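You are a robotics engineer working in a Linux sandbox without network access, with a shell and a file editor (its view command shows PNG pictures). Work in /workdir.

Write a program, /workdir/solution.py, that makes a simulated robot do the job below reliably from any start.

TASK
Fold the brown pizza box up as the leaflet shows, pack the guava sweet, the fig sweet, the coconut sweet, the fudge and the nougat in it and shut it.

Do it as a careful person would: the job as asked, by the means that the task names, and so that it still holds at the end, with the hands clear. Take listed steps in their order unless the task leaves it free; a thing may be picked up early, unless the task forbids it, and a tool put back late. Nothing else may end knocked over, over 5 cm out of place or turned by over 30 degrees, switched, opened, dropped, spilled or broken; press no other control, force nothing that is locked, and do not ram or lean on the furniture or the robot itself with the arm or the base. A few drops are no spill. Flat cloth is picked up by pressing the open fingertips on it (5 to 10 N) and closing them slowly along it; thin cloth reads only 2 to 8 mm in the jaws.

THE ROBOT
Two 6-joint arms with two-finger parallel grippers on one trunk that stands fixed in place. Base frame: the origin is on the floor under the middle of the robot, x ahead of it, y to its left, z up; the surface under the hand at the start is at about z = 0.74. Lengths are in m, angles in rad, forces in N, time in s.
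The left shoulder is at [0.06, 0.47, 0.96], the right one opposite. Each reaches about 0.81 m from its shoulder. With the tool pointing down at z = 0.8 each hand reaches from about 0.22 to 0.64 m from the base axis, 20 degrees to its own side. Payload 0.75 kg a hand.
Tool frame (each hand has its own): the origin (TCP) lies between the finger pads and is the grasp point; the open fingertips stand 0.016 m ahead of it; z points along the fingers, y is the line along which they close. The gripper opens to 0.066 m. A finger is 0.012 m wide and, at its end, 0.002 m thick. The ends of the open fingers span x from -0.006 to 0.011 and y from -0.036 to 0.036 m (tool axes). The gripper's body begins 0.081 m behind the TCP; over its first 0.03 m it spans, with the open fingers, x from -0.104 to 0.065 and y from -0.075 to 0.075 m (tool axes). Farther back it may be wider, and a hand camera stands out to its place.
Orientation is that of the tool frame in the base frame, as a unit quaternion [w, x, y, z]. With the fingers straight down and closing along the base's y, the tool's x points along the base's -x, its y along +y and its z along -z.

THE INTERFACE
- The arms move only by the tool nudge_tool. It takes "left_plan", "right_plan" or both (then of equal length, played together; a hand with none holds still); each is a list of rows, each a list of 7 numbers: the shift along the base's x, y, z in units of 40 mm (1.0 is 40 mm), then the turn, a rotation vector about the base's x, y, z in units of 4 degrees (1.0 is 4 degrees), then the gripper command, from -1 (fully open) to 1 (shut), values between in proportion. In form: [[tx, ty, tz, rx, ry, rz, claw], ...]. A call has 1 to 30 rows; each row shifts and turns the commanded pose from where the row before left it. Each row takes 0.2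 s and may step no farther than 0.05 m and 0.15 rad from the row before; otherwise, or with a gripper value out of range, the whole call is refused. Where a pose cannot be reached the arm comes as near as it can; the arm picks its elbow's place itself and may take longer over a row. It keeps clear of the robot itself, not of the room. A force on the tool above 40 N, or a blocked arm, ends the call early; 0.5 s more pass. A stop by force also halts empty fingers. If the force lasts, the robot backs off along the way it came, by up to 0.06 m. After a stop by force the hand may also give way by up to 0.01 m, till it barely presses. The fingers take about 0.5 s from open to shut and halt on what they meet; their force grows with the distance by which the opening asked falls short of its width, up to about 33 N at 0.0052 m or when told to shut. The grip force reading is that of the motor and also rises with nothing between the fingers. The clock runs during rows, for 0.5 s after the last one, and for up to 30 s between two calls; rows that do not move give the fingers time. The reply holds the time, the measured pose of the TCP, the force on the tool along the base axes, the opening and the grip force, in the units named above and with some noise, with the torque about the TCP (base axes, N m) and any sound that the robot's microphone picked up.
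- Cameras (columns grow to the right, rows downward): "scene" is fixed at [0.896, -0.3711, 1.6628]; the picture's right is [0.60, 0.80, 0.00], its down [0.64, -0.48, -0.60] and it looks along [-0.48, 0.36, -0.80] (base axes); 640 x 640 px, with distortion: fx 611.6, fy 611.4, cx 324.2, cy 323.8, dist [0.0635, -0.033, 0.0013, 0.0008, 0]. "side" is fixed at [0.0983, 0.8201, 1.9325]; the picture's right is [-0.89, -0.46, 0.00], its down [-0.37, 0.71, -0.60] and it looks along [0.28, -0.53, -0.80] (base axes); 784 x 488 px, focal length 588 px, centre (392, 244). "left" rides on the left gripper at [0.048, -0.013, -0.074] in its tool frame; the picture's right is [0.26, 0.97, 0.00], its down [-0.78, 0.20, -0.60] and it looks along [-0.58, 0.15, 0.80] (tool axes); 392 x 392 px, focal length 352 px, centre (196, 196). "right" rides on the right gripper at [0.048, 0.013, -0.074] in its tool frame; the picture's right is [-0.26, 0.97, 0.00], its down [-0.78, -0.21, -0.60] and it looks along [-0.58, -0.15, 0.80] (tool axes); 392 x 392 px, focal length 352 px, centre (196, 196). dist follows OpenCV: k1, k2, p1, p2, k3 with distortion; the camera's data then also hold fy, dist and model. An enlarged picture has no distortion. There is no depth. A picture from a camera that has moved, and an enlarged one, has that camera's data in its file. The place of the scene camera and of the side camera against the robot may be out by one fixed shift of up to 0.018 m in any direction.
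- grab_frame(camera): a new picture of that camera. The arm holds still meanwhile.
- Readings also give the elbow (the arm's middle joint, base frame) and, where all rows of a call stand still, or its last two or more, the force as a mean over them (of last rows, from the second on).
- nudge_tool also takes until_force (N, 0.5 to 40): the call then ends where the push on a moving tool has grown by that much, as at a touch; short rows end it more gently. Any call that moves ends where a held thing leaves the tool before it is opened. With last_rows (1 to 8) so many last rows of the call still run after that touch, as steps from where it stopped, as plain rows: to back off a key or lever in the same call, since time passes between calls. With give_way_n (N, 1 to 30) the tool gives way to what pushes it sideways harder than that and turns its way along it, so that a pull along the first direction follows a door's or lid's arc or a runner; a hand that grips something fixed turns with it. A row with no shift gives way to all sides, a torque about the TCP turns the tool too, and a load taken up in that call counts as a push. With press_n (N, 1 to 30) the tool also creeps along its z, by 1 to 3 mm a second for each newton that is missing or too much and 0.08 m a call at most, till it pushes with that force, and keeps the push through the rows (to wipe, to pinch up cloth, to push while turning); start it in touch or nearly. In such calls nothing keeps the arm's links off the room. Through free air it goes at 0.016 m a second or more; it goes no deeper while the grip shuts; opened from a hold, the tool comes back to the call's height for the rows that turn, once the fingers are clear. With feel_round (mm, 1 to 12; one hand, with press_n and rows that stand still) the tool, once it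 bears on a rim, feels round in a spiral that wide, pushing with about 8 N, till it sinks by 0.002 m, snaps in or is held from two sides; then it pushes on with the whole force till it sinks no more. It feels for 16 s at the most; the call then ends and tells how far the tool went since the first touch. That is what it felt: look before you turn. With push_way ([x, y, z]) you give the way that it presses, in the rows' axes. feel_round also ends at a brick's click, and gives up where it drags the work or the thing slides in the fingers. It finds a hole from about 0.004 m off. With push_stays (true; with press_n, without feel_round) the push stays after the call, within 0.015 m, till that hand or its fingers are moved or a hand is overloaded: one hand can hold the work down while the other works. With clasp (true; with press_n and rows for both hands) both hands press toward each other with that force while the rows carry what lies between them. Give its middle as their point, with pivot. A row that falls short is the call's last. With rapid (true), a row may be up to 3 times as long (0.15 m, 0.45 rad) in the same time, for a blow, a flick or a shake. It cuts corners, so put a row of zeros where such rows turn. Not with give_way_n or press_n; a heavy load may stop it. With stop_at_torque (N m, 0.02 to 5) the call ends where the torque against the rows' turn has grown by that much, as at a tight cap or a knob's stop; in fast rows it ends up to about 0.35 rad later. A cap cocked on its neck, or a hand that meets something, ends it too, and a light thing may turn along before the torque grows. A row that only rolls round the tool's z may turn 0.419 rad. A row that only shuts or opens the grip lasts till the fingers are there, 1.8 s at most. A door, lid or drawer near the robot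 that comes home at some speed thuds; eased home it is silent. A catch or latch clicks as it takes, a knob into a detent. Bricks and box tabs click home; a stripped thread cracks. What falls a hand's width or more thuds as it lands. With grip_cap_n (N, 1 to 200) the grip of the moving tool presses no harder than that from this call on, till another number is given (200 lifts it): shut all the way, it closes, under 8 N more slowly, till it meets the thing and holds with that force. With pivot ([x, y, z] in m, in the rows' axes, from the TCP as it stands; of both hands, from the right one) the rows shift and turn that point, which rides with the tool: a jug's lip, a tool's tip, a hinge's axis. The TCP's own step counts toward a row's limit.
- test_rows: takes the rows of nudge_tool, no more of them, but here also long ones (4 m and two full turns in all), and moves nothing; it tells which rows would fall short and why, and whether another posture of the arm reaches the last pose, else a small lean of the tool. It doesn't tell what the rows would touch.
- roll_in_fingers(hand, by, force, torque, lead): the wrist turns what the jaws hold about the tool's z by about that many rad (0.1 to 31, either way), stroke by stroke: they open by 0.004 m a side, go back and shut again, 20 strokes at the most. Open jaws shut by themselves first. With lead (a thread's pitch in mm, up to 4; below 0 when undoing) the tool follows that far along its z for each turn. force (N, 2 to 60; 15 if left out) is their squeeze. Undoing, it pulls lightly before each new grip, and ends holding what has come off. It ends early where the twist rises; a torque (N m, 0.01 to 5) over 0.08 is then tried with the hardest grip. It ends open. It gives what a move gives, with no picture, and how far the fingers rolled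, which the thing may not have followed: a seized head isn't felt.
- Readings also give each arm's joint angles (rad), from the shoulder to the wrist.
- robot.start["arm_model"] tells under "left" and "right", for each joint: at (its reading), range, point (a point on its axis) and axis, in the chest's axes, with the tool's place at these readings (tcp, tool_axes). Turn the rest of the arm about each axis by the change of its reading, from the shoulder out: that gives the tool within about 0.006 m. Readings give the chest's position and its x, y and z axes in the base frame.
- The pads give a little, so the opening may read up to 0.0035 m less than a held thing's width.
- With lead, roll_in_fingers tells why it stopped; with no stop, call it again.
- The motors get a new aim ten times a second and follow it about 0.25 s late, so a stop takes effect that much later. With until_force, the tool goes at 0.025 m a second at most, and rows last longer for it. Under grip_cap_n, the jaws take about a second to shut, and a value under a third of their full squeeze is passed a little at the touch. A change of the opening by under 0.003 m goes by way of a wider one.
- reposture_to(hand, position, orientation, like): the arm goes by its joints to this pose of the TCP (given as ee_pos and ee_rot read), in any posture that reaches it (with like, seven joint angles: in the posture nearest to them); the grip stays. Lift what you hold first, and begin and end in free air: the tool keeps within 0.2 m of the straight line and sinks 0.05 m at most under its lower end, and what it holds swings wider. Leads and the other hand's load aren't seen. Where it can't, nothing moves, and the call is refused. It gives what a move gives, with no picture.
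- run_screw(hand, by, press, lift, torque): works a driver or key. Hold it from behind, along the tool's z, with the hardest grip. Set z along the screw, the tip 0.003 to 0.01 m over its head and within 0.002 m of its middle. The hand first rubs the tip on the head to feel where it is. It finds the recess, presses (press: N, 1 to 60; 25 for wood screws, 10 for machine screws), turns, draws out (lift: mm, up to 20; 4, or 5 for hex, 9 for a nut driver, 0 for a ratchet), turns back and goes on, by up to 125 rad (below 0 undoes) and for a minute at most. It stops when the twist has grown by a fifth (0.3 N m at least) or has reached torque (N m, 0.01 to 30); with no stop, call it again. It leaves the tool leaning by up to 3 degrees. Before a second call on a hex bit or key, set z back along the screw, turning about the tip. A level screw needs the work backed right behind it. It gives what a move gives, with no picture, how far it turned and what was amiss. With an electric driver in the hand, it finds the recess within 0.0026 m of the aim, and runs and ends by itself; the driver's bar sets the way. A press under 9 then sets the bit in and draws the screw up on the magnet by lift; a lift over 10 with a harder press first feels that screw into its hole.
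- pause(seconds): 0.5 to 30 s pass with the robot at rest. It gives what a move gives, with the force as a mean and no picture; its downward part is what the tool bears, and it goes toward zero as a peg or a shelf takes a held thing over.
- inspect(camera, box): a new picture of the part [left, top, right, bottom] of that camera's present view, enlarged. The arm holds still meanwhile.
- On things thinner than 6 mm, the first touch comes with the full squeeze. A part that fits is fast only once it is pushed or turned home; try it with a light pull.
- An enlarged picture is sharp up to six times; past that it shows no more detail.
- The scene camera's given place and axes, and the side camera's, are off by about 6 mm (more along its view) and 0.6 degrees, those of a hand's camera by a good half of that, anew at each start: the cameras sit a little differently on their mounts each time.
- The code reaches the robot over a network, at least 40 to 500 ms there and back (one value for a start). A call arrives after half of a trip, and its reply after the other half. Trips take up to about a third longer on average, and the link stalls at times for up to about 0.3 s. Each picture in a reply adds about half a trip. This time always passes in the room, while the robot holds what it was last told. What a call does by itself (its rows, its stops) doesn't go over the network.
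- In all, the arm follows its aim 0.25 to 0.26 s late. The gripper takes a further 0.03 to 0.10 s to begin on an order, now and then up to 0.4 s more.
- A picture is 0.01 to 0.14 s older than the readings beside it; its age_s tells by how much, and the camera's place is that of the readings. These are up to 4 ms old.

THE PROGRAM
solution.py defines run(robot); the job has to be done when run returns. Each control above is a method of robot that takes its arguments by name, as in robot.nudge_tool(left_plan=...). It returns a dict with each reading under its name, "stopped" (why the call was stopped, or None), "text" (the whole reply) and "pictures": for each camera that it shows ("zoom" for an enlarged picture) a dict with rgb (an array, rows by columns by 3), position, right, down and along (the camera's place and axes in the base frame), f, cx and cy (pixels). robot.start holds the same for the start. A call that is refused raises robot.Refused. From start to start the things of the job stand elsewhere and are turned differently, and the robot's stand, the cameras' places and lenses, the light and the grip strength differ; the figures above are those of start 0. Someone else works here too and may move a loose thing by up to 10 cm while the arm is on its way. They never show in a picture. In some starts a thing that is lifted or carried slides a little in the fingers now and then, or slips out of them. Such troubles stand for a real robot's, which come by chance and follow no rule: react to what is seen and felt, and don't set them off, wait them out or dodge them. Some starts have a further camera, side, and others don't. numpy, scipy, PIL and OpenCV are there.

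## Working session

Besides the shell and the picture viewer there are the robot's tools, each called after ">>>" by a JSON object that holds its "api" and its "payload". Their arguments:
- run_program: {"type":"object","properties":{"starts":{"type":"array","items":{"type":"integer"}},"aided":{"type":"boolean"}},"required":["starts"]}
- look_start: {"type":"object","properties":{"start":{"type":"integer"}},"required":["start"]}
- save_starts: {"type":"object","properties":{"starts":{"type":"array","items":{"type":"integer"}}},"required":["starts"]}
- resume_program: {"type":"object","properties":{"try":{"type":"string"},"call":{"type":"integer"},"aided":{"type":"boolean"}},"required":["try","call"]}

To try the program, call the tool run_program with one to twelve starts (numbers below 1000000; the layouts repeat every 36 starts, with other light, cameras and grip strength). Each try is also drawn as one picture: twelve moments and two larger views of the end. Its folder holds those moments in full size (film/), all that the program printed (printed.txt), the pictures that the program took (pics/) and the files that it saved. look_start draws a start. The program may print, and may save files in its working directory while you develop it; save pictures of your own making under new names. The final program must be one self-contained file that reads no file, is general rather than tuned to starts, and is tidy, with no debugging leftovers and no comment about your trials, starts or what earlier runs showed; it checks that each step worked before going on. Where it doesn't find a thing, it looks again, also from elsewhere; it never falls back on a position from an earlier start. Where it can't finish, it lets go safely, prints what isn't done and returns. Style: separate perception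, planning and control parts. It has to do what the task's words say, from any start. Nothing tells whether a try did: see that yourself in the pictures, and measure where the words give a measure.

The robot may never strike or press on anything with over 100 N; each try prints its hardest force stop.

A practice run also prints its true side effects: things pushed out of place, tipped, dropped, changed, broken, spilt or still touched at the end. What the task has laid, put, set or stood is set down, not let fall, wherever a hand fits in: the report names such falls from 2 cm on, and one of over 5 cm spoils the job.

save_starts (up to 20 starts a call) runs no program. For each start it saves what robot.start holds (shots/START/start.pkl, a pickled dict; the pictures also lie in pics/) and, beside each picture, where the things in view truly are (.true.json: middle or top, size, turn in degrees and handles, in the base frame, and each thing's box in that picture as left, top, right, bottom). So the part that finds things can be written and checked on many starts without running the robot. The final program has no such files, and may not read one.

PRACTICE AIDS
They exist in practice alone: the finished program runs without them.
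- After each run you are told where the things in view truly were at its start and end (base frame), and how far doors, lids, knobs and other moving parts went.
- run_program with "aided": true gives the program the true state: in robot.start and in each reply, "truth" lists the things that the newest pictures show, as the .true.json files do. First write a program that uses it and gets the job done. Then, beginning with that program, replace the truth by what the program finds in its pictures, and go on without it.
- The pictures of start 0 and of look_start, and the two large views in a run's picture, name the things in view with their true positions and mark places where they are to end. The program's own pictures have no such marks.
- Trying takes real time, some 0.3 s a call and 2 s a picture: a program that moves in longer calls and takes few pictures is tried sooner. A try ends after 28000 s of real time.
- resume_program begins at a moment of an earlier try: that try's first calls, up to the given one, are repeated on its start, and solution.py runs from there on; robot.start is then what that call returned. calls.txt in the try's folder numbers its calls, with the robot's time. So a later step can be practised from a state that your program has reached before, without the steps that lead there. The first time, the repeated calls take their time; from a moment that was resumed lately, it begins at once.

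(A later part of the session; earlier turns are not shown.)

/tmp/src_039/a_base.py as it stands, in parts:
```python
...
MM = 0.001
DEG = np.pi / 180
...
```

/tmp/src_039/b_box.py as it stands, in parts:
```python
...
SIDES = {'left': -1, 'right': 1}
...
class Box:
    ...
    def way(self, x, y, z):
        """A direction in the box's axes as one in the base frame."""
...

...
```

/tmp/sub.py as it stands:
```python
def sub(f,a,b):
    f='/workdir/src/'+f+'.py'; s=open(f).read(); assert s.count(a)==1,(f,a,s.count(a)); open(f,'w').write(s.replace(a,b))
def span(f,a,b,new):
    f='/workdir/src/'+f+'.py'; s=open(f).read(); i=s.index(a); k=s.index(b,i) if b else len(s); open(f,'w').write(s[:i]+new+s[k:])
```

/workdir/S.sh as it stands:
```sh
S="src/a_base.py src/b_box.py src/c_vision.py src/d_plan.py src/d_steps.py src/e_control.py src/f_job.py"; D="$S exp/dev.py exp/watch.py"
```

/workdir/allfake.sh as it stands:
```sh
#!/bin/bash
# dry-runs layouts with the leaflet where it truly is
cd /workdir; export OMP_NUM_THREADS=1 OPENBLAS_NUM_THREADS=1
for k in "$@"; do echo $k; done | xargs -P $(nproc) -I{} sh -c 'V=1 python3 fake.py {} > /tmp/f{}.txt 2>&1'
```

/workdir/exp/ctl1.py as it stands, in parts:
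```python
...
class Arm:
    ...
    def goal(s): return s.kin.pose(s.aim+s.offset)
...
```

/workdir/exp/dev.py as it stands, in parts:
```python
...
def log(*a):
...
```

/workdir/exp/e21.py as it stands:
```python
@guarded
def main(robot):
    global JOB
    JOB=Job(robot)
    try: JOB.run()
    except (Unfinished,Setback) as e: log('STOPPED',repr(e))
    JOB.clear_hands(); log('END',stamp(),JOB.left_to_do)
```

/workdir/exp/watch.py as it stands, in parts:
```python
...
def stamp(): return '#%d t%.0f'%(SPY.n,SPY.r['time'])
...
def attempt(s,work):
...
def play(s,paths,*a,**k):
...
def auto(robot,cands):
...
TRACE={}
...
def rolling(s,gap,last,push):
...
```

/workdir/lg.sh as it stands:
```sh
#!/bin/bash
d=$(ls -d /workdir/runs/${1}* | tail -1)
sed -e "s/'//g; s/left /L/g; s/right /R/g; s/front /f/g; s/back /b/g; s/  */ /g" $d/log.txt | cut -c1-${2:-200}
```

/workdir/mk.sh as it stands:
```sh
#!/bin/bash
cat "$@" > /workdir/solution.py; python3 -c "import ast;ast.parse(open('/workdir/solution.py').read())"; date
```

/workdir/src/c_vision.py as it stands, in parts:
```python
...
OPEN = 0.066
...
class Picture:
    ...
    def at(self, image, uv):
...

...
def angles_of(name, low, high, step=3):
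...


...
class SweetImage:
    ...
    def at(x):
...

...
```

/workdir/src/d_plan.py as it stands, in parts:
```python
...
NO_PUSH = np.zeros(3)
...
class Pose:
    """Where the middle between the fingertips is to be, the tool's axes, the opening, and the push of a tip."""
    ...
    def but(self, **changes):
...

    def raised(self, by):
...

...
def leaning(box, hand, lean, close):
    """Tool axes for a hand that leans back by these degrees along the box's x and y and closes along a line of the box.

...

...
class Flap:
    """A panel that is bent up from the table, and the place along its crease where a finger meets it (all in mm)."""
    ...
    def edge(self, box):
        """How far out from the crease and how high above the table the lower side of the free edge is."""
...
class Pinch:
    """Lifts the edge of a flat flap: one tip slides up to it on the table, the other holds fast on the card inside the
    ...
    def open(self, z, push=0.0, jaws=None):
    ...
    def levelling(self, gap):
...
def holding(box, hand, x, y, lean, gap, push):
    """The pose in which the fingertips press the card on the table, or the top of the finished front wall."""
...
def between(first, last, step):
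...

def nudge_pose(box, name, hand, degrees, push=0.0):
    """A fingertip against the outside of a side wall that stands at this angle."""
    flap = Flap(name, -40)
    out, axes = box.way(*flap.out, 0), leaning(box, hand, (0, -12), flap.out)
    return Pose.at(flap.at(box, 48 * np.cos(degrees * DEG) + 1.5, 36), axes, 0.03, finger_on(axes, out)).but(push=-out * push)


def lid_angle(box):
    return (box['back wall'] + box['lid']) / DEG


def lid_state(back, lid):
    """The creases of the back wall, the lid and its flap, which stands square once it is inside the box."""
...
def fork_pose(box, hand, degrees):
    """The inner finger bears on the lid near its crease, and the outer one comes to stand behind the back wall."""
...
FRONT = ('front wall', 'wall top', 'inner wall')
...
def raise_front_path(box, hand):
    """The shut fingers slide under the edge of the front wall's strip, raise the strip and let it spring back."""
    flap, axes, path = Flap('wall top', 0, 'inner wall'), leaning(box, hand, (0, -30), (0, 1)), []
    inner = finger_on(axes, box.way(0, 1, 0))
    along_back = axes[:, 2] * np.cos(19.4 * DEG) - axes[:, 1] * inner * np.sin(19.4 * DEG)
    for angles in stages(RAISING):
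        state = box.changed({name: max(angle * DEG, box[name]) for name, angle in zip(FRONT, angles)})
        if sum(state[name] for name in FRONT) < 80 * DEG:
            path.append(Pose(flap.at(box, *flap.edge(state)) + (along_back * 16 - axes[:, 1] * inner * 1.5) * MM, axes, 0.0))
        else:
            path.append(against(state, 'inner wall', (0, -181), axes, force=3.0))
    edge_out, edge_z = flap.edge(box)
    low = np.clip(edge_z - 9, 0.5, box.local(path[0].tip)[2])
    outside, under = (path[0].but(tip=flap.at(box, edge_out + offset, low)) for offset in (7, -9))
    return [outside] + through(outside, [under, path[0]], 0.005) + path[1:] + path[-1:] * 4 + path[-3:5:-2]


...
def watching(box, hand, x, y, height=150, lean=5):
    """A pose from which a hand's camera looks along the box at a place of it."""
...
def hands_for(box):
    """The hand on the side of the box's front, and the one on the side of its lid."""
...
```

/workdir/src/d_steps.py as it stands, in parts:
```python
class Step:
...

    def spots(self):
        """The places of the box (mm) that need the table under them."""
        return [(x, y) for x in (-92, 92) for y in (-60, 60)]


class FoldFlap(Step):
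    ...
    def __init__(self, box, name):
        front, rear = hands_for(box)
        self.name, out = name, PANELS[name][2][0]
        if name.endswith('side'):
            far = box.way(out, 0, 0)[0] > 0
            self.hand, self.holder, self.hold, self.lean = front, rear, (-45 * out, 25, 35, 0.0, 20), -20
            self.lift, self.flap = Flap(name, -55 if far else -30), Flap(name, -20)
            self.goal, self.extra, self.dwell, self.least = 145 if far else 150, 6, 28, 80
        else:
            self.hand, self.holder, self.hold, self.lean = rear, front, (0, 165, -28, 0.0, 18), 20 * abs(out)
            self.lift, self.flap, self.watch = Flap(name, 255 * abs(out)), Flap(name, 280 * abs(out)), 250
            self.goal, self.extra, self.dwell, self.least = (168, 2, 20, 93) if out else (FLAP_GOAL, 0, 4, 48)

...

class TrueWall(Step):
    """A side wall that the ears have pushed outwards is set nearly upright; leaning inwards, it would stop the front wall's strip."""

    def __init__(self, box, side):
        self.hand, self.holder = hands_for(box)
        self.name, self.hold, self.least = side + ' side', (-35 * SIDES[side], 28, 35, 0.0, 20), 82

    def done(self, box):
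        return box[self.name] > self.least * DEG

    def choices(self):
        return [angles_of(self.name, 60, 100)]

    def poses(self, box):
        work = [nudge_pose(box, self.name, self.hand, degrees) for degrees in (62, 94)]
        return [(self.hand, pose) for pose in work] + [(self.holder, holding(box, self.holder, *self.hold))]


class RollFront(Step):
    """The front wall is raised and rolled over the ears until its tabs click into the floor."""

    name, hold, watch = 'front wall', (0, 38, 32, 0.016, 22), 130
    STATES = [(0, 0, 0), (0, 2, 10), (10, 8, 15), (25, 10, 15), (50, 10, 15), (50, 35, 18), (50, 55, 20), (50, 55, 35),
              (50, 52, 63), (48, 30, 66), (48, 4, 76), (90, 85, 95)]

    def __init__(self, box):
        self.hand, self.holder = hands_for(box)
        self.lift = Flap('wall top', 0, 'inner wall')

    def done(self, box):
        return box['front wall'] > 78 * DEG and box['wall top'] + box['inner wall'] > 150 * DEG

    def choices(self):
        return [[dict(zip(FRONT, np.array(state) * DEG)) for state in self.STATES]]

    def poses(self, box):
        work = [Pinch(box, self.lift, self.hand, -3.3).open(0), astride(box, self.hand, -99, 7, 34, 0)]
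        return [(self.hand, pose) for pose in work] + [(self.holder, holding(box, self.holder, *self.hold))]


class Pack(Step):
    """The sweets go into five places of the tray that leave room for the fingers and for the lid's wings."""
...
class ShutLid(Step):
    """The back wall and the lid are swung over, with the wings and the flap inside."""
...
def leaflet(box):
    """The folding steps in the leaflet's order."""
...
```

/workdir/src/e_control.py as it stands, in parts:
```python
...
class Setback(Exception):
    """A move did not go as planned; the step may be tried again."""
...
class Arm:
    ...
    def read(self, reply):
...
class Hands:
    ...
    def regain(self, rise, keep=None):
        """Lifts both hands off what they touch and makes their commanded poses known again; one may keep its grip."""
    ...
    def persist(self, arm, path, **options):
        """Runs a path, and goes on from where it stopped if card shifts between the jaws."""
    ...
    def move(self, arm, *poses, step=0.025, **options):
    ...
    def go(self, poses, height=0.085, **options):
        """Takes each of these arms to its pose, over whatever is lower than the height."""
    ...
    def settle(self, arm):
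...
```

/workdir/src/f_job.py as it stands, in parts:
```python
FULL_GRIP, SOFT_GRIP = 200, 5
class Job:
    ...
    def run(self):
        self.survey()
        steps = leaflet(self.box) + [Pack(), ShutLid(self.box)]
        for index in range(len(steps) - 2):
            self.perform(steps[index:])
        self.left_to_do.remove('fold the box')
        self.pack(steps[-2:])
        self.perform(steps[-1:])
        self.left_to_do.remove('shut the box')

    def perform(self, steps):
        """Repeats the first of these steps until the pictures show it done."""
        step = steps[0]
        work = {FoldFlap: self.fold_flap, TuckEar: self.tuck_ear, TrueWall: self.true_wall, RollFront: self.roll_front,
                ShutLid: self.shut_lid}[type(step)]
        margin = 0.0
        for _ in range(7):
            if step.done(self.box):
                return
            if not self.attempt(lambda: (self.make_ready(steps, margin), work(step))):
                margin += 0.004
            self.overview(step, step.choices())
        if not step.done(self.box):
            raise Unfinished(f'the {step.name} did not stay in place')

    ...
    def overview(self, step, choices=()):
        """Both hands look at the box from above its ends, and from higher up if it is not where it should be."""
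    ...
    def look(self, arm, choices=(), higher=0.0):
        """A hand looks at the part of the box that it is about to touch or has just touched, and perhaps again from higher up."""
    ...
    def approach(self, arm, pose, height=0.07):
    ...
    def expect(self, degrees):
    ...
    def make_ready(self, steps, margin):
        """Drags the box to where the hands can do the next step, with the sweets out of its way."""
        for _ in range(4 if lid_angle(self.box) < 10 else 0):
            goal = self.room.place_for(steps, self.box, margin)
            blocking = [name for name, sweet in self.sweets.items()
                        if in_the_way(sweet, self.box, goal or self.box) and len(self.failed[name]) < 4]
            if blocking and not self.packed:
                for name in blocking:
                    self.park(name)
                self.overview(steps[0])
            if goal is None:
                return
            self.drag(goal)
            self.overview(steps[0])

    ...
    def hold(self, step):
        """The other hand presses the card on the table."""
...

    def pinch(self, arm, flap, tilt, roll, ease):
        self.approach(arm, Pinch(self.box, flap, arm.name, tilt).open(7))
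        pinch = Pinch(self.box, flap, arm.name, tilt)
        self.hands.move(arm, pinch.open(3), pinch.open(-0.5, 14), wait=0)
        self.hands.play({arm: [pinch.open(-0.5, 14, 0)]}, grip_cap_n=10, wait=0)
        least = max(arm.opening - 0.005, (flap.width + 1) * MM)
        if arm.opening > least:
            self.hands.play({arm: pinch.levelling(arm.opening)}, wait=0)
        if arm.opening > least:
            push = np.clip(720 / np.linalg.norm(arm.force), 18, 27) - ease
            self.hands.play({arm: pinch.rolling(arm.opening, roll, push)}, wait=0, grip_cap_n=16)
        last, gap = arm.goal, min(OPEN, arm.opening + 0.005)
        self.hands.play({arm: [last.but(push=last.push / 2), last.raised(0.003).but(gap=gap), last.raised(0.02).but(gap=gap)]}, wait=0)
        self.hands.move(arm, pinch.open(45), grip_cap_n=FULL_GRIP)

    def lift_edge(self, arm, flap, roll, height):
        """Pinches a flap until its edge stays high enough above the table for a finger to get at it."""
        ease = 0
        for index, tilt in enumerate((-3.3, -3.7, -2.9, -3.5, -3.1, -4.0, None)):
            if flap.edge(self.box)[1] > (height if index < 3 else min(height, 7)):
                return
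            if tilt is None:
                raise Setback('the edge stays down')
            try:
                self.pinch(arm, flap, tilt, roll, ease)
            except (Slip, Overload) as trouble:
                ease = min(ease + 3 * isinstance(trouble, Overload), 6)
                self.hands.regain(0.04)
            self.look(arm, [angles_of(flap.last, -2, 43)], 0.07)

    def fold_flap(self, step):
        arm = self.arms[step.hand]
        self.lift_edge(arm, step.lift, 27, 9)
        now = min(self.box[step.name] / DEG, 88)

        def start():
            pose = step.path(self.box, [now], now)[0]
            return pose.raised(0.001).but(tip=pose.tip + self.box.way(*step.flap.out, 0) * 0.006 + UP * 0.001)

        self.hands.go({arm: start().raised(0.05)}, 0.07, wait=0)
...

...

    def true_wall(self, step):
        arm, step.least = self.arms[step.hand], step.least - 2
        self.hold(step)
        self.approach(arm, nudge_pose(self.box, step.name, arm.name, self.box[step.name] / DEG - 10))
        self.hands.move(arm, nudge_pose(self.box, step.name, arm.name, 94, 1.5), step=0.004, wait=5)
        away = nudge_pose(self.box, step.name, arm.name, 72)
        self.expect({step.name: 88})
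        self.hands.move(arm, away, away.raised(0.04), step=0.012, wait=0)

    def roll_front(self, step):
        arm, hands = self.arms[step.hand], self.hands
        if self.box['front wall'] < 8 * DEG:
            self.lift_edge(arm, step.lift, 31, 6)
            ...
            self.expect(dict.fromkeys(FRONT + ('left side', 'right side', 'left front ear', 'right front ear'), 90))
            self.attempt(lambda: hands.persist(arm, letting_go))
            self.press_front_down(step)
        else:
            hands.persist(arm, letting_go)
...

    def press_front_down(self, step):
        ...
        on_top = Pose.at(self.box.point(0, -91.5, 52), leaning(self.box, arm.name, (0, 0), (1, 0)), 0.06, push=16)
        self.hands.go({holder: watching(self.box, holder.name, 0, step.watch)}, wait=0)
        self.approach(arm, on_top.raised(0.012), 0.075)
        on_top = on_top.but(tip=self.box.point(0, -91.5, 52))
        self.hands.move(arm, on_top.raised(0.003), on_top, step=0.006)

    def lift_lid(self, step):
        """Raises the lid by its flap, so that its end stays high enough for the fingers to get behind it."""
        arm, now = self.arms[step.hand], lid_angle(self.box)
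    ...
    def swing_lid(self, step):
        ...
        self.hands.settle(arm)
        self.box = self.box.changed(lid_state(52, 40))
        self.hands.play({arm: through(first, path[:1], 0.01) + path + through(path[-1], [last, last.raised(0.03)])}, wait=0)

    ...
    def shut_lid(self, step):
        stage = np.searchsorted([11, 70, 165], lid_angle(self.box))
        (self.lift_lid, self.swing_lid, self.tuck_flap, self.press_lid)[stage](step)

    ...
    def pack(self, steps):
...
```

```bash
cd /workdir; for r in 040_start39 040_start57 040_start49 040_start53; do echo == $r; ./lg.sh $r 130 | grep -v "^ sight\|^ put\|TEXT.*[a-z]\{5\}.* [a-z]* [a-z]* [a-z]* \|MARK [FT][ou]" | awk '/^ ov/{ if ($0 ~ /FW|BW/) print; else if ($0 ~ /S [0-9]+\([0-9]+\)$/) print "   ", $(NF-1), $NF; next} {print}' | tr '\n' '~' | sed 's/~    /;/g' | tr '~' '\n'; done
```

```text
== 040_start39
SURVEY #39 t70 at 380,116,172 err -4,3,1
 gua 270,352,37 h26 err -1,-2,-0 | fig 667,323,19 h28 err -1,1,2 | coc 440,439,41 h22 err -3,-0,2 | fud 574,-369,52 h24 err 5,3,2 
MARK survey 39
 drag to at 390,50,180 err 1,-5,4
 roll F20 push 27
 STOP #73 row 7 (Lhand): the force on the tool passed its limit at 40 N (the rea
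 look LS 2(3)
 roll F23 push 24
 look LS 5(12)
 roll F23 push 24
 look LS 16(17)
 drag to at 394,40,180 err -1,-1,0
 roll F28 push 26
 look RS 12(11);LS 90(92)
MARK True Lside 196;RS 86(88)
MARK True Rside 206
 look IW 1(-0)
 look IW -1(-0)
 roll F29 push 24
 STOP #236 row 2 (Lhand): the force on the tool passed its limit at 46 N (the rea
 look IW 11(9)
 rolled 90/78/101
 ov #267 t573 at 388,55,183 err 1,-1,0 sh0.64 FW 89(90) WT 85(78) IW 95(101)
MARK Roll fwall 267
 roll F19 push 27
 look LLW -0(0)
 roll F20 push 27
 look LLW 1(3)
 roll F18 push 27
 look LLW 16(16)
 roll F27 push 26
 look RLW 14(15)
 roll F22 push 27
 look LF 40(15)
 TEXT #378 heard: click, click
 drag to at 342,40,180 err 2,3,-4
MARK packed 496
 LID lift_ #505 t1090 0/-1/58/101/97 lid@ [230. 40.] at 346,37,185 err 3,-1,0 fl58
 LID seen #509 t1095 0/-1/58/101/97 lid@ [232. 40.] at 346,39,185 err 3,1,-0 fl58
 ov #509 t1095 at 346,39,185 err 3,1,-0 sh0.45 BW 10(0) lid 9(-1) LF 58(58)
 LID swing #518 t1127 0/28/58/101/97 lid@ [162. 120.] at 346,39,185 err 3,0,-0 fl58
 LID seen #522 t1132 0/28/58/101/97 lid@ [161. 120.] at 345,37,185 err 1,-2,0 fl58
 ov #522 t1132 at 345,37,185 err 1,-2,0 sh0.55 BW 45(0) lid 25(28) LF 58(58)
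 LID hold_ #530 t1161 90/63/58/101/97 lid@ [12. 90.] at 345,37,185 err 1,-2,0 fl58
 tuck 531 90/63/58 y-2 [-127. 180.]
 ajar at 345,33,185 err 2,-5,0 BW 90(90) lid 66(63) LF 45(58) sh0.38
 tuck 533 90/63/58 y-6 [-95. 146.]
 tuck 537 88/76/86 y-14 [-90. 35.] [66. 58.]
 tuck 538 88/94/86 y-14 [-128. 163.]
 tuck 539 88/94/86 y-14 [225. 55.]
 LID tuck_ #540 t1189 88/94/86/101/97 lid@ [-7. 46.] at 345,33,185 err 3,-13,1 fl90
 LID seen #544 t1194 88/94/86/101/97 lid@ [ 8. 46.] at 339,47,186 err -3,0,2 fl90
 ov #544 t1194 at 339,47,186 err -3,0,2 sh0.54 BW 86(88) lid 92(94) LF 90(86)
MARK Shut lid 544
END #545 t1204 []
== 040_start57
SURVEY #39 t66 at 384,39,177 err 6,-6,-0
 gua 405,312,158 h26 err 4,-2,-2 | fig 649,303,118 h28 err 1,-2,-1 | coc 606,217,162 h22 err -0,-1,-0 | fud 329,-489,43 h36 err -3
MARK survey 39
 roll F25 push 27
 look LS 10(12)
 roll F21 push 27
 look LS 17(17)
 drag to at 394,40,180 err -2,2,0
 roll F33 push 22
 look RS 12(12);LS 90(92)
MARK True Lside 153;RS 87(89)
MARK True Rside 163
 roll F33 push 22
 look IW 8(8)
 look IW 11(10)
 TEXT #199 heard: click, click
 rolled 90/90/89
 ov #209 t452 at 395,36,181 err -1,0,-0 sh0.67 FW 89(89) WT 84(90) IW 94(89)
MARK Roll fwall 209
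 drag to at 378,50,180 err 3,-2,-1
 roll F18 push 27
 look LLW 10(14)
 roll F18 push 27
 look LLW 22(22)
 drag to at 378,50,180 err -0,-1,0
 roll F27 push 26
 look RLW 19(16)
 roll F24 push 27
 look LF 19(17)
 drag to at 358,30,180 err -3,1,-1
 SETBACK #348 t737 the jaws have missed the sweet [pack_one, g]
 searched gua 364,488,9 h26 err 6,-2,10
MARK packed 457
 LID lift_ #466 t964 0/-1/59/101/101 lid@ [229. 41.] at 366,30,181 err 2,-2,-0 fl58
 LID seen #470 t969 0/-1/59/101/101 lid@ [231. 41.] at 365,32,181 err 0,0,-0 fl58
 ov #470 t969 at 365,32,181 err 0,0,-0 sh0.63 BW 15(0) lid 2(-1) LF 58(59)
 LID swing #478 t996 0/28/59/101/101 lid@ [163. 121.] at 365,32,181 err 0,0,-0 fl58
 LID seen #482 t1002 0/28/59/101/101 lid@ [160. 121.] at 366,29,181 err 1,-3,-0 fl58
 ov #482 t1002 at 366,29,181 err 1,-3,-0 sh0.48 BW 54(0) lid 15(28) LF 58(59)
 LID swing #488 t1027 0/30/59/101/101 lid@ [155. 124.] at 366,29,181 err 1,-2,-0 fl58
 LID seen #492 t1032 0/30/59/101/101 lid@ [155. 124.] at 365,29,180 err 1,-2,-1 fl58
 ov #492 t1032 at 365,29,180 err 1,-2,-1 sh0.55 BW 56(0) lid 16(30) LF 58(59)
 LID hold_ #501 t1062 90/62/59/101/101 lid@ [14. 93.] at 365,29,180 err 1,-1,-1 fl58
 tuck 502 90/62/59 y-1 [-126. 181.]
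 ajar at 365,30,181 err 1,0,-0 BW 90(90) lid 62(62) LF 58(59) sh0.62
 tuck 504 90/62/59 y0 [-89. 160.]
 tuck 506 88/94/85 y-1 [-89. 34.] [71. 60.]
 tuck 507 88/94/85 y-1 [-129. 161.]
 tuck 508 88/94/85 y-1 [230. 57.]
 LID tuck_ #509 t1086 88/94/85/101/101 lid@ [ 6. 47.] at 365,30,181 err 1,-1,-0 fl90
 LID seen #513 t1092 88/94/85/101/101 lid@ [ 8. 47.] at 363,31,181 err -2,1,0 fl90
 ov #513 t1092 at 363,31,181 err -2,1,0 sh0.60 BW 90(88) lid 90(94) LF 90(85)
MARK Shut lid 513
END #514 t1098 []
== 040_start49
SURVEY #39 t65 at 333,63,145 err 1,-2,-0
 gua 511,273,44 h26 err 2,-4,-6 | fig 401,372,49 h28 err 4,-1,0 | coc 567,448,34 h22 err 4,-3,1 | fud 560,-358,161 h24 err -3,-1,-
MARK survey 39
 drag to at 390,50,180 err -36,-3,14
 drag to at 390,50,180 err -22,2,8
 drag to at 390,50,180 err -16,-1,6
 drag to at 390,50,180 err -12,1,4
 SETBACK #84 t156 out of reach [fold_flap, lift_edge, pinch, approach, go]
 drag to at 390,50,180 err -4,-3,2
 roll F25 push 27
 look LS 10(11)
 look LS 9(11)
 roll F22 push 27
 look LS 16(18)
 roll F27 push 26
 STOP #152 row 3 (Lhand): the force on the tool passed its limit at 40 N (the rea
 look RS 14(14);LS 89(90)
MARK True Lside 217;RS 90(92)
MARK True Rside 227
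 look IW 0(-0)
 STOP #244 row 1 (Lhand): the force on the tool passed its limit at 44 N (the rea
 look IW 1(-0)
 roll F31 push 20
 look IW 10(9)
 STOP #270 row 6 (Lhand): the force on the tool passed its limit at 40 N (the rea
 SETBACK #270 t528 stopped in row 6 (Lhand): the force on the tool passed i [g, roll_front, play, play, send]
 ov #276 t536 at 387,45,180 err 0,-0,-1 sh0.64 FW 0(0) WT 2(1) IW 10(11)
 STOP #287 row 6 (Lhand): the force on the tool passed its limit at 40 N (the rea
 SETBACK #287 t569 stopped in row 6 (Lhand): the force on the tool passed i [g, roll_front, persist, play, play, send]
 ov #293 t577 at 390,-1,180 err -0,-2,-0 sh0.55 FW 50(52) WT 35(42) IW 18(12)
 rolled 52/21/64
 ov #305 t612 at 390,-3,179 err -0,-2,-1 sh0.60 FW 49(52) WT 55(21) IW 35(64)
 rolled 52/29/66
 ov #317 t646 at 389,-2,179 err -1,-3,-1 sh0.61 FW 50(52) WT 56(29) IW 37(66)
 rolled 49/26/65
 ov #329 t679 at 390,-2,179 err -0,-2,-0 sh0.63 FW 47(49) WT 54(26) IW 35(65)
 rolled 49/29/74
 ov #341 t712 at 389,-2,179 err -1,-2,0 sh0.62 FW 52(49) WT 51(29) IW 62(74)
 rolled 50/30/76
 ov #353 t745 at 389,-2,179 err -0,-3,-0 sh0.55 FW 52(50) WT 52(30) IW 63(76)
STOPPED Unfinished(the fwall did not stay in place)
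END #354 t749 [fold the box, pack the guava sweet, pack the fig sweet, pack the coconut sweet, pack the fudge, pack the nougat, sh
== 040_start53
SURVEY #39 t70 at 431,71,182 err -1,3,1
 gua 318,337,113 h26 err -4,-2,1 | fig 668,285,23 h28 err -0,0,-1 | coc 436,439,34 h22 err -4,-2,1 | fud 425,-482,166 h24 err 6,1,
MARK survey 39
 drag to at 390,50,180 err -4,2,1
 roll F23 push 27
 look LS 10(12)
 look LS 8(12)
 roll F22 push 27
 look LS 17(18)
 roll F27 push 27
 look RS 18(13);LS 90(92)
MARK True Lside 166;RS 84(87)
MARK True Rside 176
 look IW 1(-0)
 look IW 1(-0)
 roll F30 push 24
 look IW 10(8)
 STOP #215 row 6 (Lhand): the force on the tool passed its limit at 40 N (the rea
 SETBACK #215 t467 stopped in row 6 (Lhand): the force on the tool passed i [g, roll_front, play, play, send]
 ov #221 t476 at 392,38,182 err 1,-0,0 sh0.65 FW 1(0) WT -0(1) IW 10(10)
 STOP #230 row 8 (Lhand): the force on the tool passed its limit at 40 N (the rea
 SETBACK #230 t508 stopped in row 8 (Lhand): the force on the tool passed i [g, roll_front, persist, play, play, send]
 ov #236 t517 at 396,-8,182 err 1,-1,1 sh0.60 FW 50(51) WT 54(41) IW 19(13)
 rolled 52/21/60
 ov #248 t552 at 396,-10,182 err 2,-0,1 sh0.66 FW 51(51) WT 55(21) IW 20(60)
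 rolled 48/26/63
 ov #260 t587 at 394,-9,182 err 1,0,1 sh0.62 FW 49(48) WT 55(26) IW 35(63)
 rolled 52/30/73
 ov #272 t622 at 394,-9,182 err 1,1,0 sh0.56 FW 52(52) WT 52(30) IW 63(73)
 rolled 49/29/74
 ov #284 t656 at 393,-10,182 err 1,-0,0 sh0.64 FW 50(49) WT 31(29) IW 67(74)
 rolled 49/29/76
 ov #296 t691 at 392,-8,183 err 2,0,1 sh0.67 FW 49(49) WT 51(29) IW 62(76)
STOPPED Unfinished(the fwall did not stay in place)
END #297 t696 [fold the box, pack the guava sweet, pack the fig sweet, pack the coconut sweet, pack the fudge, pack the nougat, sh
```

```bash
cd /workdir; cat > /tmp/e.py <<'E'
exec(open('/tmp/sub.py').read())
span('d_plan','def nudge_pose','def lid_angle','''def wall_pose(box, name, hand, degrees, gap):
    """The jaws astride the top of a side wall, where it is when it stands at this angle."""
    flap = Flap(name, -40)
    return Pose.at(flap.at(box, 43 * np.cos(degrees * DEG), 39), leaning(box, hand, (0, -12), flap.out), gap * MM)


''')
span('d_steps','class TrueWall','class RollFront','''class TrueWall(Step):
    """A side wall is set nearly upright: leaning in, it stops the front wall's strip, and leaning out, it lifts its ear too high."""

    BEST = 86

    def __init__(self, box, side):
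        self.hand, self.holder = hands_for(box)
        self.name, self.hold, self.aim, self.tries = side + ' side', (-35 * SIDES[side], 28, 35, 0.0, 20), 88, 0

    def done(self, box):
        return self.BEST - 2.5 - self.tries / 2 < box[self.name] / DEG < self.BEST + 2.3 or self.tries > 4

    def next_aim(self, box):
        """Where the jaws are to set the wall, allowing for what came of the last try."""
        self.aim += np.clip(self.BEST - box[self.name] / DEG, -5, 5) * bool(self.tries)
        self.tries += 1
        return np.clip(self.aim, 78, 97)

    def choices(self):
        return [angles_of(self.name, 60, 100)]

    def poses(self, box):
        return [(self.hand, wall_pose(box, self.name, self.hand, 88, 48)), (self.holder, holding(box, self.holder, *self.hold))]


''')
sub('d_steps','''    def spots(self):
        """The places''','''    def to_check_again(self, box):
        """Earlier steps that may be the reason why this one has failed."""
        return []

    def spots(self):
        """The places''')
sub('d_steps','''        self.lift = Flap('wall top', 0, 'inner wall')

    def done(self, box):
        return box['front wall'] > 78 * DEG and box['wall top'] + box['inner wall'] > 150 * DEG
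''','''        self.lift, self.presses_left = Flap('wall top', 0, 'inner wall'), 3

    @staticmethod
    def rolled_in(box):
        return box['front wall'] > 78 * DEG and box['wall top'] + box['inner wall'] > 150 * DEG

    def done(self, box):
        return self.rolled_in(box) and self.presses_left <= 0

    def to_check_again(self, box):
        return [TrueWall(box, side) for side in SIDES if box['front wall'] > 38 * DEG and not self.rolled_in(box)]
''')
sub('d_steps',"145 if far else 150, 6, 28, 80","150, 3 if far else 6, 28, 80")
sub('f_job','''                return
            if not self.attempt(lambda: (self.make_ready''','''                return
            for earlier in step.to_check_again(self.box):
                self.overview(earlier, earlier.choices())
                self.perform([earlier] + steps)
            if not self.attempt(lambda: (self.make_ready''')
span('f_job','    def true_wall','    def roll_front','''    def true_wall(self, step):
        arm, aim = self.arms[step.hand], step.next_aim(self.box)
        self.hold(step)
        self.approach(arm, wall_pose(self.box, step.name, arm.name, aim, 48).raised(0.02))
        wide = wall_pose(self.box, step.name, arm.name, aim, 48)
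        self.hands.move(arm, wide, step=0.01)
        self.hands.settle(arm)
        self.expect({step.name: step.BEST})
        self.hands.persist(arm, [wide.but(gap=gap * MM) for gap in (36, 24, 16, 10, 4, 4, 4, 4, 14, 30, 30)])
        self.hands.move(arm, arm.goal.raised(0.04), wait=0)

''')
sub('f_job','''    def roll_front(self, step):
        arm, hands = self.arms[step.hand], self.hands
''','''    def fold_front(self, step):
        if not step.rolled_in(self.box):
            self.roll_front(step)
        if step.rolled_in(self.box):
            self.press_front_down(step)

    def roll_front(self, step):
        arm, hands = self.arms[step.hand], self.hands
''')
sub('f_job',"RollFront: self.roll_front","RollFront: self.fold_front")
sub('f_job','''letting_go))
            self.press_front_down(step)
''','''letting_go))
''')
sub('f_job','''        self.hands.go({holder: watching(self.box, holder.name, 0, step.watch)}, wait=0)
''','''        step.presses_left -= 1
        self.hands.go({holder: watching(self.box, holder.name, 0, step.watch)}, wait=0)
''')
sub('f_job','''        self.hands.move(arm, on_top.raised(0.003), on_top, step=0.006)
''','''        self.hands.move(arm, on_top.raised(0.003), on_top, step=0.006)
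        if 'click' in self.hands.heard:
            step.presses_left = 0
''')
sub('f_job',"        self.left_to_do.remove('fold the box')\n        self.pack(steps[-2:])\n","        self.left_to_do.remove('fold the box')\n        self.pack(steps[-2:])\n        if 'click' not in self.hands.heard:\n            self.left_to_do.append('click the tabs of the front wall home')\n")
sub('d_plan',"for offset in (7, -9))","for offset in (7, -7))")
sub('f_job',"range(4 if lid_angle","range(6 if lid_angle")
sub('f_job',"[11, 70, 165]","[11, 58, 165]")
sub('f_job','''        arm = self.arms[step.hand]
        path = [fork_pose(self.box, arm.name, degrees) for degrees in between(min(lid_angle(self.box), 110) - 10, step.AJAR, 4)]
        outside = path[0].but(tip=path[0].tip + self.box.way(0, 0.045, 0), push=NO_PUSH)
''','''        arm, first = self.arms[step.hand], min(lid_angle(self.box), 100) - 5
        path = [fork_pose(self.box, arm.name, degrees) for degrees in between(first, step.AJAR, 4)]
        outside = path[0].but(tip=path[0].tip + self.box.way(0, 0.045 + 0.11 * np.cos(first * DEG), 0), push=NO_PUSH)
''')
sub('f_job',"lid_state(52, 40)","lid_state(50, 28)")
E
python3 /tmp/e.py
cat > exp/e24.py <<'E'
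@guarded
def main(robot):
    run,j=auto(robot,[('040_start53',176)])
    TRACE['roll_front']=FRONT+('left side','right side'); TRACE['true_wall']=('left side','right side')
    steps=leaflet(j.box)[6:]+[Pack(),ShutLid(j.box)]
    for i in range(SKIP,3): j.perform(steps[i:])
    log('END',stamp())
SKIP=0
E
. ./S.sh; ./mk.sh $D exp/e21.py;  LEAF=0.62 ./allfake.sh 9 22; for k in 9 22; do echo == $k; sed -n '/MARK Tuck right front/,$p' /tmp/f$k.txt | grep -v "^sight\|^put" | head -30; done; ./mk.sh $D exp/e24.py
```

```text
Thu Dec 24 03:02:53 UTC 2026
== 9
MARK Tuck right front ear 67
MARK True left side 67
MARK True right side 67
NEAR 82 fold_front>roll_front {left carriage-inner wall: 0}
TEXT #82 click
NEAR 83 fold_front>roll_front {hands rails-blob: 17}
rolled 0/0/0
MARK Roll front wall 89
NEAR 99 fold_flap>hold {left reach: 15}
NEAR 101 fold_flap {hands blob-blob: 13}
NEAR 104 overview>views_from {left reach: 11}
MARK Fold left lid wing 104
NEAR 114 fold_flap>hold {left reach: 15}
NEAR 116 fold_flap {hands blob-blob: 13}
NEAR 119 overview>views_from {left reach: 11}
MARK Fold right lid wing 119
NEAR 129 fold_flap>hold {left reach: 15}
NEAR 131 fold_flap {hands blob-rails: 9}
NEAR 133 overview>views_from {left reach: 11}
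MARK Fold lid flap 133
drag to at 374,20,180
NEAR 170 pack_one>sight {right leaflet: -10}
NEAR 171 take>take {right leaflet: -15}
NEAR 172 take>take {right leaflet: -25, right body-table: 28}
NEAR 174 put>put {right leaflet: -12}
NEAR 175 put>put {right body-table: 28}
MARK packed 186
NEAR 197 shut_lid>swing_lid {right carriage-lid flap: 1, right cube-lid: 7, right cube-lid flap: 0}
NEAR 203 tuck_flap>hold_ajar {right carriage-lid: 0, right rails-lid: 0, right cube-lid: 0, right blob-left lid wing: 0, right blob-lid: 0, right wrist-lid: 0, right wris
ajar at 374,20,180 BW 88(0) lid 68(0) LF 58(0) sh0.80
== 22
MARK Tuck right front ear 62
MARK Tuck left front ear 67
MARK True right side 67
MARK True left side 67
NEAR 81 fold_front>roll_front {right carriage-inner wall: 0}
TEXT #81 click
NEAR 82 fold_front>roll_front {hands blob-rails: 17}
rolled 0/0/0
MARK Roll front wall 88
NEAR 98 fold_flap>hold {right reach: 16}
NEAR 100 fold_flap {hands blob-blob: 14}
NEAR 103 overview>views_from {right reach: 11}
MARK Fold right lid wing 103
NEAR 113 fold_flap>hold {right reach: 16}
NEAR 115 fold_flap {hands blob-blob: 12}
NEAR 118 overview>views_from {right reach: 11}
MARK Fold left lid wing 118
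NEAR 128 fold_flap>hold {right reach: 16}
NEAR 130 fold_flap {hands rails-blob: 10}
NEAR 132 overview>views_from {right reach: 11}
MARK Fold lid flap 132
drag to at 374,-20,-0
NEAR 165 put>put {left reach: 24}
NEAR 167 put>put {left reach: 24}
NEAR 168 carry>views_from {left reach: 22}
MARK packed 185
NEAR 196 shut_lid>swing_lid {left carriage-lid flap: 1, left cube-lid: 7, left cube-lid flap: 0}
NEAR 202 tuck_flap>hold_ajar {left carriage-lid: 0, left rails-lid: 0, left cube-lid: 0, left blob-right lid wing: 0, left blob-lid: 0, left wrist-lid flap: 1}
ajar at 374,-20,-0 BW 88(0) lid 68(0) LF 58(0) sh0.80
MARK Shut lid 210
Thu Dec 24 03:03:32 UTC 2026
```

>>> {"api": "resume_program", "payload": {"try": "040_start53", "call": 176, "aided": true}}

```text
start 53: the program ran to its end; ended at 617 s after 99 calls; force stops 0; side effects: none; picture: runs/041_start53/film.png
truly, at the start (base frame, m): brown pizza box middle [0.432, 0.068, 0.741], turned -179.0 degrees; guava sweet middle [0.323, 0.336, 0.753], turned -68.0 degrees; brown pizza box inside top [0.432, 0.066, 0.743], turned -179.0 degrees; fig sweet middle [0.67, 0.281, 0.754], turned 24.0 degrees; coconut sweet middle [0.441, 0.438, 0.751], turned 33.0 degrees; fudge middle [0.42, -0.486, 0.752], turned 167.0 degrees; nougat middle [0.561, -0.375, 0.752], turned -139.0 degrees; brown pizza box inner wall middle [0.428, 0.243, 0.741], turned to 0.0 degrees (shut 90.0, open 0.0); brown pizza box wall top middle [0.429, 0.216, 0.741], turned to -0.0 degrees (shut 90.0, open 0.0); brown pizza box front wall middle [0.429, 0.189, 0.741], turned to -0.0 degrees (shut 90.0, open 0.0); brown pizza box left front ear middle [0.545, 0.192, 0.741], turned to -0.0 degrees (shut 90.0, open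 0.0); brown pizza box right front ear middle [0.314, 0.188, 0.741], turned to -0.0 degrees (shut 90.0, open 0.0); brown pizza box right back ear middle [0.319, -0.055, 0.741], turned to 0.0 degrees (shut 90.0, open 0.0); brown pizza box right lid wing middle [0.331, -0.174, 0.741], turned to 0.0 degrees (shut 90.0, open 0.0); brown pizza box back wall middle [0.434, -0.053, 0.741], turned to -0.0 degrees (shut 90.0, open 0.0); brown pizza box lid middle [0.437, -0.168, 0.741], turned to 0.0 degrees (shut 90.0, open 0.0)
truly, at the end (base frame, m): brown pizza box middle [0.391, 0.043, 0.741], turned -178.0 degrees; guava sweet middle [0.323, 0.336, 0.753], turned -68.0 degrees; brown pizza box inside top [0.391, 0.042, 0.743], turned -178.0 degrees; fig sweet middle [0.67, 0.281, 0.754], turned 24.0 degrees; coconut sweet middle [0.441, 0.438, 0.751], turned 33.0 degrees; fudge middle [0.42, -0.486, 0.752], turned 167.0 degrees; nougat middle [0.561, -0.375, 0.752], turned -139.0 degrees; brown pizza box wall top middle [0.387, 0.137, 0.79], turned to 88.9 degrees (shut 90.0, open 0.0); brown pizza box lid middle [0.401, -0.193, 0.742], turned to -0.0 degrees (shut 90.0, open 0.0); brown pizza box front wall middle [0.386, 0.14, 0.766], turned to 89.4 degrees (shut 90.0, open 0.0); brown pizza box right front ear middle [0.324, 0.134, 0.766], turned to 89.6 degrees (shut 90.0, open 0.0); brown pizza box inner wall middle [0.387, 0.133, 0.766], turned to 90.2 degrees (shut 90.0, open 0.0); brown pizza box right lid wing middle [0.295, -0.2, 0.742], turned to 0.3 degrees (shut 90.0, open 0.0); brown pizza box lid flap middle [0.406, -0.303, 0.742], turned to 0.3 degrees (shut 90.0, open 0.0); brown pizza box left front ear middle [0.449, 0.139, 0.765], turned to 89.6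 degrees (shut 90.0, open 0.0); brown pizza box left lid wing middle [0.507, -0.191, 0.742], turned to 0.3 degrees (shut 90.0, open 0.0)
truly, parts that move: brown pizza box inner wall turns from 90 (shut) to 0 (open) degrees: 0 at the start, 0 to 109.8 on the way, 90.2 at the end; brown pizza box wall top turns from 90 (shut) to 0 (open) degrees: -0 at the start, -0 to 97.1 on the way, 88.9 at the end; brown pizza box front wall turns from 90 (shut) to 0 (open) degrees: -0 at the start, -0.2 to 91.1 on the way, 89.4 at the end; brown pizza box left front ear turns from 90 (shut) to 0 (open) degrees: -0 at the start, -76.1 to 162.8 on the way, 89.6 at the end; brown pizza box right front ear turns from 90 (shut) to 0 (open) degrees: -0 at the start, -34.6 to 165.6 on the way, 89.6 at the end; brown pizza box right back ear turns from 90 (shut) to 0 (open) degrees: 0 at the start, -34.6 to 164.2 on the way, 88.8 at the end; brown pizza box right lid wing turns from 90 (shut) to 0 (open) degrees: 0 at the start, 0 to 0.4 on the way, 0.3 at the end; brown pizza box back wall turns from 90 (shut) to 0 (open) degrees: -0 at the start, -0.1 to 2.3 on the way, 0.1 at the end
```

```bash
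cd /workdir; ./lg.sh 041 130
```

```text
RESUME 040_start53 176
 182 92/87 d [-0.7 3.2] g47.9 f0 [-69.4 -39.4 39.3] [-117.3 -39.2 39.2] F [-5. 4. 0.]
 183 90/87 d [-0.6 4.2] g29.6 f0 [-77.8 -39.5 38.6] [-107.4 -39.4 38.6] F [-5. 4. -1.]
 184 90/87 d [-0.6 4.2] g29.6 f0 [-76.6 -39.6 79.9] [-106.2 -39.6 80. ] F [ 0. -1. -4.]
 ov #187 t408 at 390,48,182 err 0,1,0 sh0.68 LS 89(90)
 193 90/87 d [-1.2 4. ] g47.9 f0 [-72.6 -39.7 40. ] [-120.5 -39.8 40. ] F [-0. -0. -1.]
 195 88/87 d [-1.2 4. ] g30.0 f0 [-79.5 -38.8 39.5] [-109.5 -38.8 39.5] F [-3. 2. -1.]
 196 88/87 d [-1.2 4. ] g30.0 f0 [-78.5 -38.6 80.8] [-108.5 -38.5 80.8] F [ 0. -0. -3.]
 ov #199 t433 at 390,48,182 err -0,1,0 sh0.69 LS 87(88)
MARK True Lside 199
MARK True Rside 199
 203 0/1/-0/88/87 d [1.1 2.4] g65.7 f0 [ 1.7 -134.1 4. ] [ 2.1 -199.7 0.3] F [-1. 2. 27.]
 204 -0/1/-0/88/87 d [ 0.9 -1.6] g52.8 f9 [ 1.1 -146.6 2.9] [ 1.9 -199.3 0.5] F [ 2. -5. 29.]
 205 -0/1/-0/88/87 d [0. 0.5] g57.8 f0 [ 1.9 -139.4 22.7] [ 2.2 -197.2 19.7] F [-1. -0. -4.]
 206 -0/1/-0/88/87 d [0. 0.5] g66.1 f0 [ -0.3 -133.5 48.5] [ -0.1 -199.5 44.6] F [-4. 3. 0.]
 look IW 1(-0)
 212 -0/1/-0/88/87 d [-0.1 2.1] g66.1 f0 [ 1.4 -134.3 4.5] [ 1.7 -200.2 0.6] F [ 2. -1. 27.]
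 213 -0/0/0/88/87 d [-0.3 -1.9] g50.9 f9 [ 1.2 -149.1 2.7] [ 1.9 -199.9 0.4] F [ 4. -7. 32.]
 214 -0/0/0/88/87 d [-0.2 0.1] g56.2 f0 [ 0.3 -140.6 21.4] [ 0.5 -196.7 17.9] F [ 1. -1. -4.]
 215 -0/0/0/88/87 d [-0.2 0.1] g66.1 f0 [ -0.6 -134. 49.1] [ -0.4 -199.9 44.9] F [-2. 1. -1.]
 look IW -1(0)
 222 -0/0/0/88/87 d [0.7 2.5] g66.1 f0 [ 0.2 -135. 3.3] [ 0.8 -201. 0.4] F [ 0. -1. 24.]
 223 -0/0/0/88/87 d [ 0.5 -1.5] g59.3 f8 [ -0.2 -141.9 2.8] [ 0.6 -201.2 0.5] F [ 2. -5. 31.]
 224 -0/2/1/88/87 d [ 0.6 -0.5] g57.4 f9 [ -0.1 -141.1 2.6] [ 0.5 -198.4 3.1] F [ 6. -13. 27.]
 roll F31 push 23
 225 -0/11/28/88/87 d [ 0.6 -0.5] g50.2 f12 [ -0. -145.8 3.1] [ 0.4 -188.4 29.7] F [ 5. -14. 28.]
 226 -0/1/8/88/87 d [-1. 8.6] g55.5 f0 [ 1.4 -134.8 22.2] [ 1.4 -182.5 50.6] F [-3. 5. -3.]
 227 -0/1/8/88/87 d [-1. 8.6] g66.1 f0 [ 0.1 -132. 49.4] [ 0.2 -198. 45.9] F [-2. 2. 0.]
 look IW 37(8)
 236 0/1/8/88/87 d [ 0.4 -3.2] g0.0 f26 [ -1.4 -151.9 57.4] [ -1.4 -151.9 57.4] F [-0. 0. 1.]
 237 0/1/8/88/87 d [ 0.4 -3.2] g31.9 f0 [ -1. -158.6 49.1] [ -1.2 -183.7 29.5] F [-1. -0. -0.]
 239 0/1/8/88/87 d [ 0.4 -3.2] g31.9 f0 [ 0.9 -69.4 3.3] [ 0.9 -101.3 3.4] F [ 5. -6. 1.]
 240 0/1/8/88/87 d [ 0.4 -3.2] g0.0 f26 [ -0.3 -94.9 4.6] [ -0.3 -94.9 4.6] F [-5. 7. -4.]
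 241 0/1/8/88/87 d [ 0.4 -3.2] g0.0 f26 [ -3.1 -91.4 27.8] [ -3.1 -91.4 27.8] F [ 1. -1. -4.]
 242 0/1/8/88/87 d [ 0.4 -3.2] g0.0 f25 [ 5.4 -102.3 1.9] [ 5.4 -102.3 1.9] F [ 5. -7. 22.]
 243 0/1/8/88/87 d [ 0.4 -3.2] g0.0 f26 [ -3.1 -91.4 27. ] [ -3.1 -91.4 27. ] F [ 1. -1. -3.]
 244 0/1/8/88/87 d [ 0.4 -3.2] g0.0 f26 [ 4.7 -101.8 1.7] [ 4.7 -101.8 1.7] F [ 2. -3. 31.]
 245 -0/1/8/88/87 d [ 0.4 -3.2] g0.0 f26 [ -3.6 -90.4 26.8] [ -3.6 -90.4 26.8] F [ 1. -1. -4.]
 246 0/1/8/88/87 d [ 0.4 -3.2] g0.0 f26 [ 5.1 -102. 1.5] [ 5.1 -102. 1.5] F [ 2. -2. 36.]
 247 -0/1/8/88/87 d [ 0.4 -3.2] g0.0 f26 [ -3.2 -91.7 27.6] [ -3.2 -91.7 27.6] F [ 2. -1. -4.]
 248 0/1/8/88/87 d [ 0.4 -3.2] g0.0 f26 [ 5.3 -102.7 1.8] [ 5.3 -102.7 1.8] F [ 2. -3. 36.]
 249 0/1/8/88/87 d [ 0.4 -3.2] g30.0 f0 [ 0.2 -81. 10.2] [ -0. -111. 10.5] F [ 1. -2. -3.]
 250 0/1/8/88/87 d [ 0.4 -3.2] g66.1 f0 [ -0.4 -104. 115.6] [ -0.7 -160.2 80.8] F [-5. 4. -4.]
 rolled 0/1/8
 ov #253 t558 at 392,46,183 err -1,0,1 sh0.65 FW -0(0) WT 1(1) IW 9(8)
 260 40/9/14/88/87 d [ 0.4 -1.4] g0.0 f26 [ -1.7 -167.6 51.3] [ -1.7 -167.6 51.3] F [-1. 0. 3.]
 261 40/9/14/88/87 d [ 0.4 -1.4] g32.3 f0 [ -2.9 -175.9 32.7] [ -3.1 -201.3 12.8] F [-0. 1. -1.]
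 263 88/97/53/91/87 d [ 0.5 -0.4] g32.7 f1 [ -0.1 -68.1 5.8] [ -0.1 -100.8 5.9] F [ 3. -4. 2.]
 264 90/70/110/91/87 d [ 0.5 -0.4] g8.4 f25 [ -0. -91.1 5.5] [ -0.1 -99.5 5.5] F [-4. 8. -7.]
 265 90/71/109/91/87 d [ 0.4 -1.4] g9.9 f5 [ -1.6 -89.3 19.7] [ -1.7 -99.2 19.7] F [ -4. 5. -10.]
 TEXT #266 heard: click, click
 266 90/81/99/91/87 d [ 2.4 -1.5] g9.1 f7 [ 2.2 -91.8 2.1] [ 2.2 -100.9 2.2] F [-3. 8. 14.]
 267 90/81/98/91/87 d [ 2.4 -1.5] g30.0 f0 [ -0.2 -83.6 7.2] [ -0.3 -113.6 7.6] F [ 1. -1. -4.]
 rolled 90/81/98
 ov #275 t616 at 390,46,183 err -1,0,1 sh0.60 FW 90(89) WT 85(89) IW 94(90)
MARK Roll fwall 275
END #275 t616
```

```bash
cd /workdir; cat > /tmp/e.py <<'E'
exec(open('/tmp/sub.py').read())
span('f_job','    def pinch(self','    def fold_flap','''    def pinch(self, arm, flap, tilt, roll, ease):
        """Pinches a flap's edge up; gives the change of tilt that the jaws' reading calls for."""
        self.approach(arm, Pinch(self.box, flap, arm.name, tilt).open(7))
        pinch = Pinch(self.box, flap, arm.name, tilt)
        self.hands.move(arm, pinch.open(3), pinch.open(-0.5, 14), wait=0)
        self.hands.play({arm: [pinch.open(-0.5, 14, 0)]}, grip_cap_n=10, wait=0)
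        least = max(arm.opening - 0.005, (flap.width + 1) * MM)
        if arm.opening > least:
            self.hands.play({arm: pinch.levelling(arm.opening)}, wait=0)
        edge_missed, tip_slid = arm.opening < (flap.width - 12) * MM, arm.opening <= least
        if not tip_slid:
            push = np.clip(720 / np.linalg.norm(arm.force), 18, 27) - ease
            self.hands.play({arm: pinch.rolling(arm.opening, roll, push)}, wait=0, grip_cap_n=16)
        last, gap = arm.goal, min(OPEN, arm.opening + 0.005)
        self.hands.play({arm: [last.but(push=last.push / 2), last.raised(0.003).but(gap=gap), last.raised(0.02).but(gap=gap)]}, wait=0)
        self.hands.move(arm, pinch.open(45), grip_cap_n=FULL_GRIP)
        return -0.5 if edge_missed else 0.35 if tip_slid else 0.0

    def lift_edge(self, arm, flap, roll, height):
        """Pinches a flap until its edge stays high enough above the table for a finger to get at it."""
        tilt, ease = -2.9 if flap.width > 50 else -3.3, 0
        for tries in range(7):
            if flap.edge(self.box)[1] > (height if tries < 3 else min(height, 7)):
                return
            if tries == 6:
                raise Setback('the edge stays down')
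            try:
                tilt = np.clip(tilt + self.pinch(arm, flap, tilt, roll, ease), -4.3, -2.2)
            except Slip:
                tilt -= 0.2
                self.hands.regain(0.04)
            except Overload:
                ease = min(ease + 3, 6)
                self.hands.regain(0.04)
            self.look(arm, [angles_of(flap.last, -2, 22)], 0.07)

''')
sub('f_job','''        self.hold(step)
        self.look(arm)
        if self.box['front wall'] < 38''','''        self.hold(step)
        self.look(arm, [angles_of('inner wall', 4, 22)] if self.box['front wall'] < 8 * DEG else ())
        if self.box['front wall'] < 38''')
sub('d_steps','''        self.name, self.hold, self.aim, self.tries = side + ' side', (-35 * SIDES[side], 28, 35, 0.0, 20), 88, 0
''','''        self.name, self.hold, self.aim, self.tries = side + ' side', (-35 * SIDES[side], 28, 35, 0.0, 20), 87.5, 0
''')
span('d_steps','    def next_aim','    def choices(self):\n        return [angles_of(self.name, 60','''    def next_aim(self, box):
        """Where the jaws are to set the wall, allowing for their play and for what came of the last try."""
        short = self.BEST - box[self.name] / DEG
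        self.aim += np.clip(short, -5, 5) * bool(self.tries)
        self.tries += 1
        return np.clip(self.aim + 1.5 * np.sign(short), 78, 97)

''')
E
python3 /tmp/e.py; sed -i 's/^SKIP=0/SKIP=2/' exp/e24.py; . ./S.sh; ./mk.sh $D exp/e24.py
```

```text
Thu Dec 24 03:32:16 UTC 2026
```

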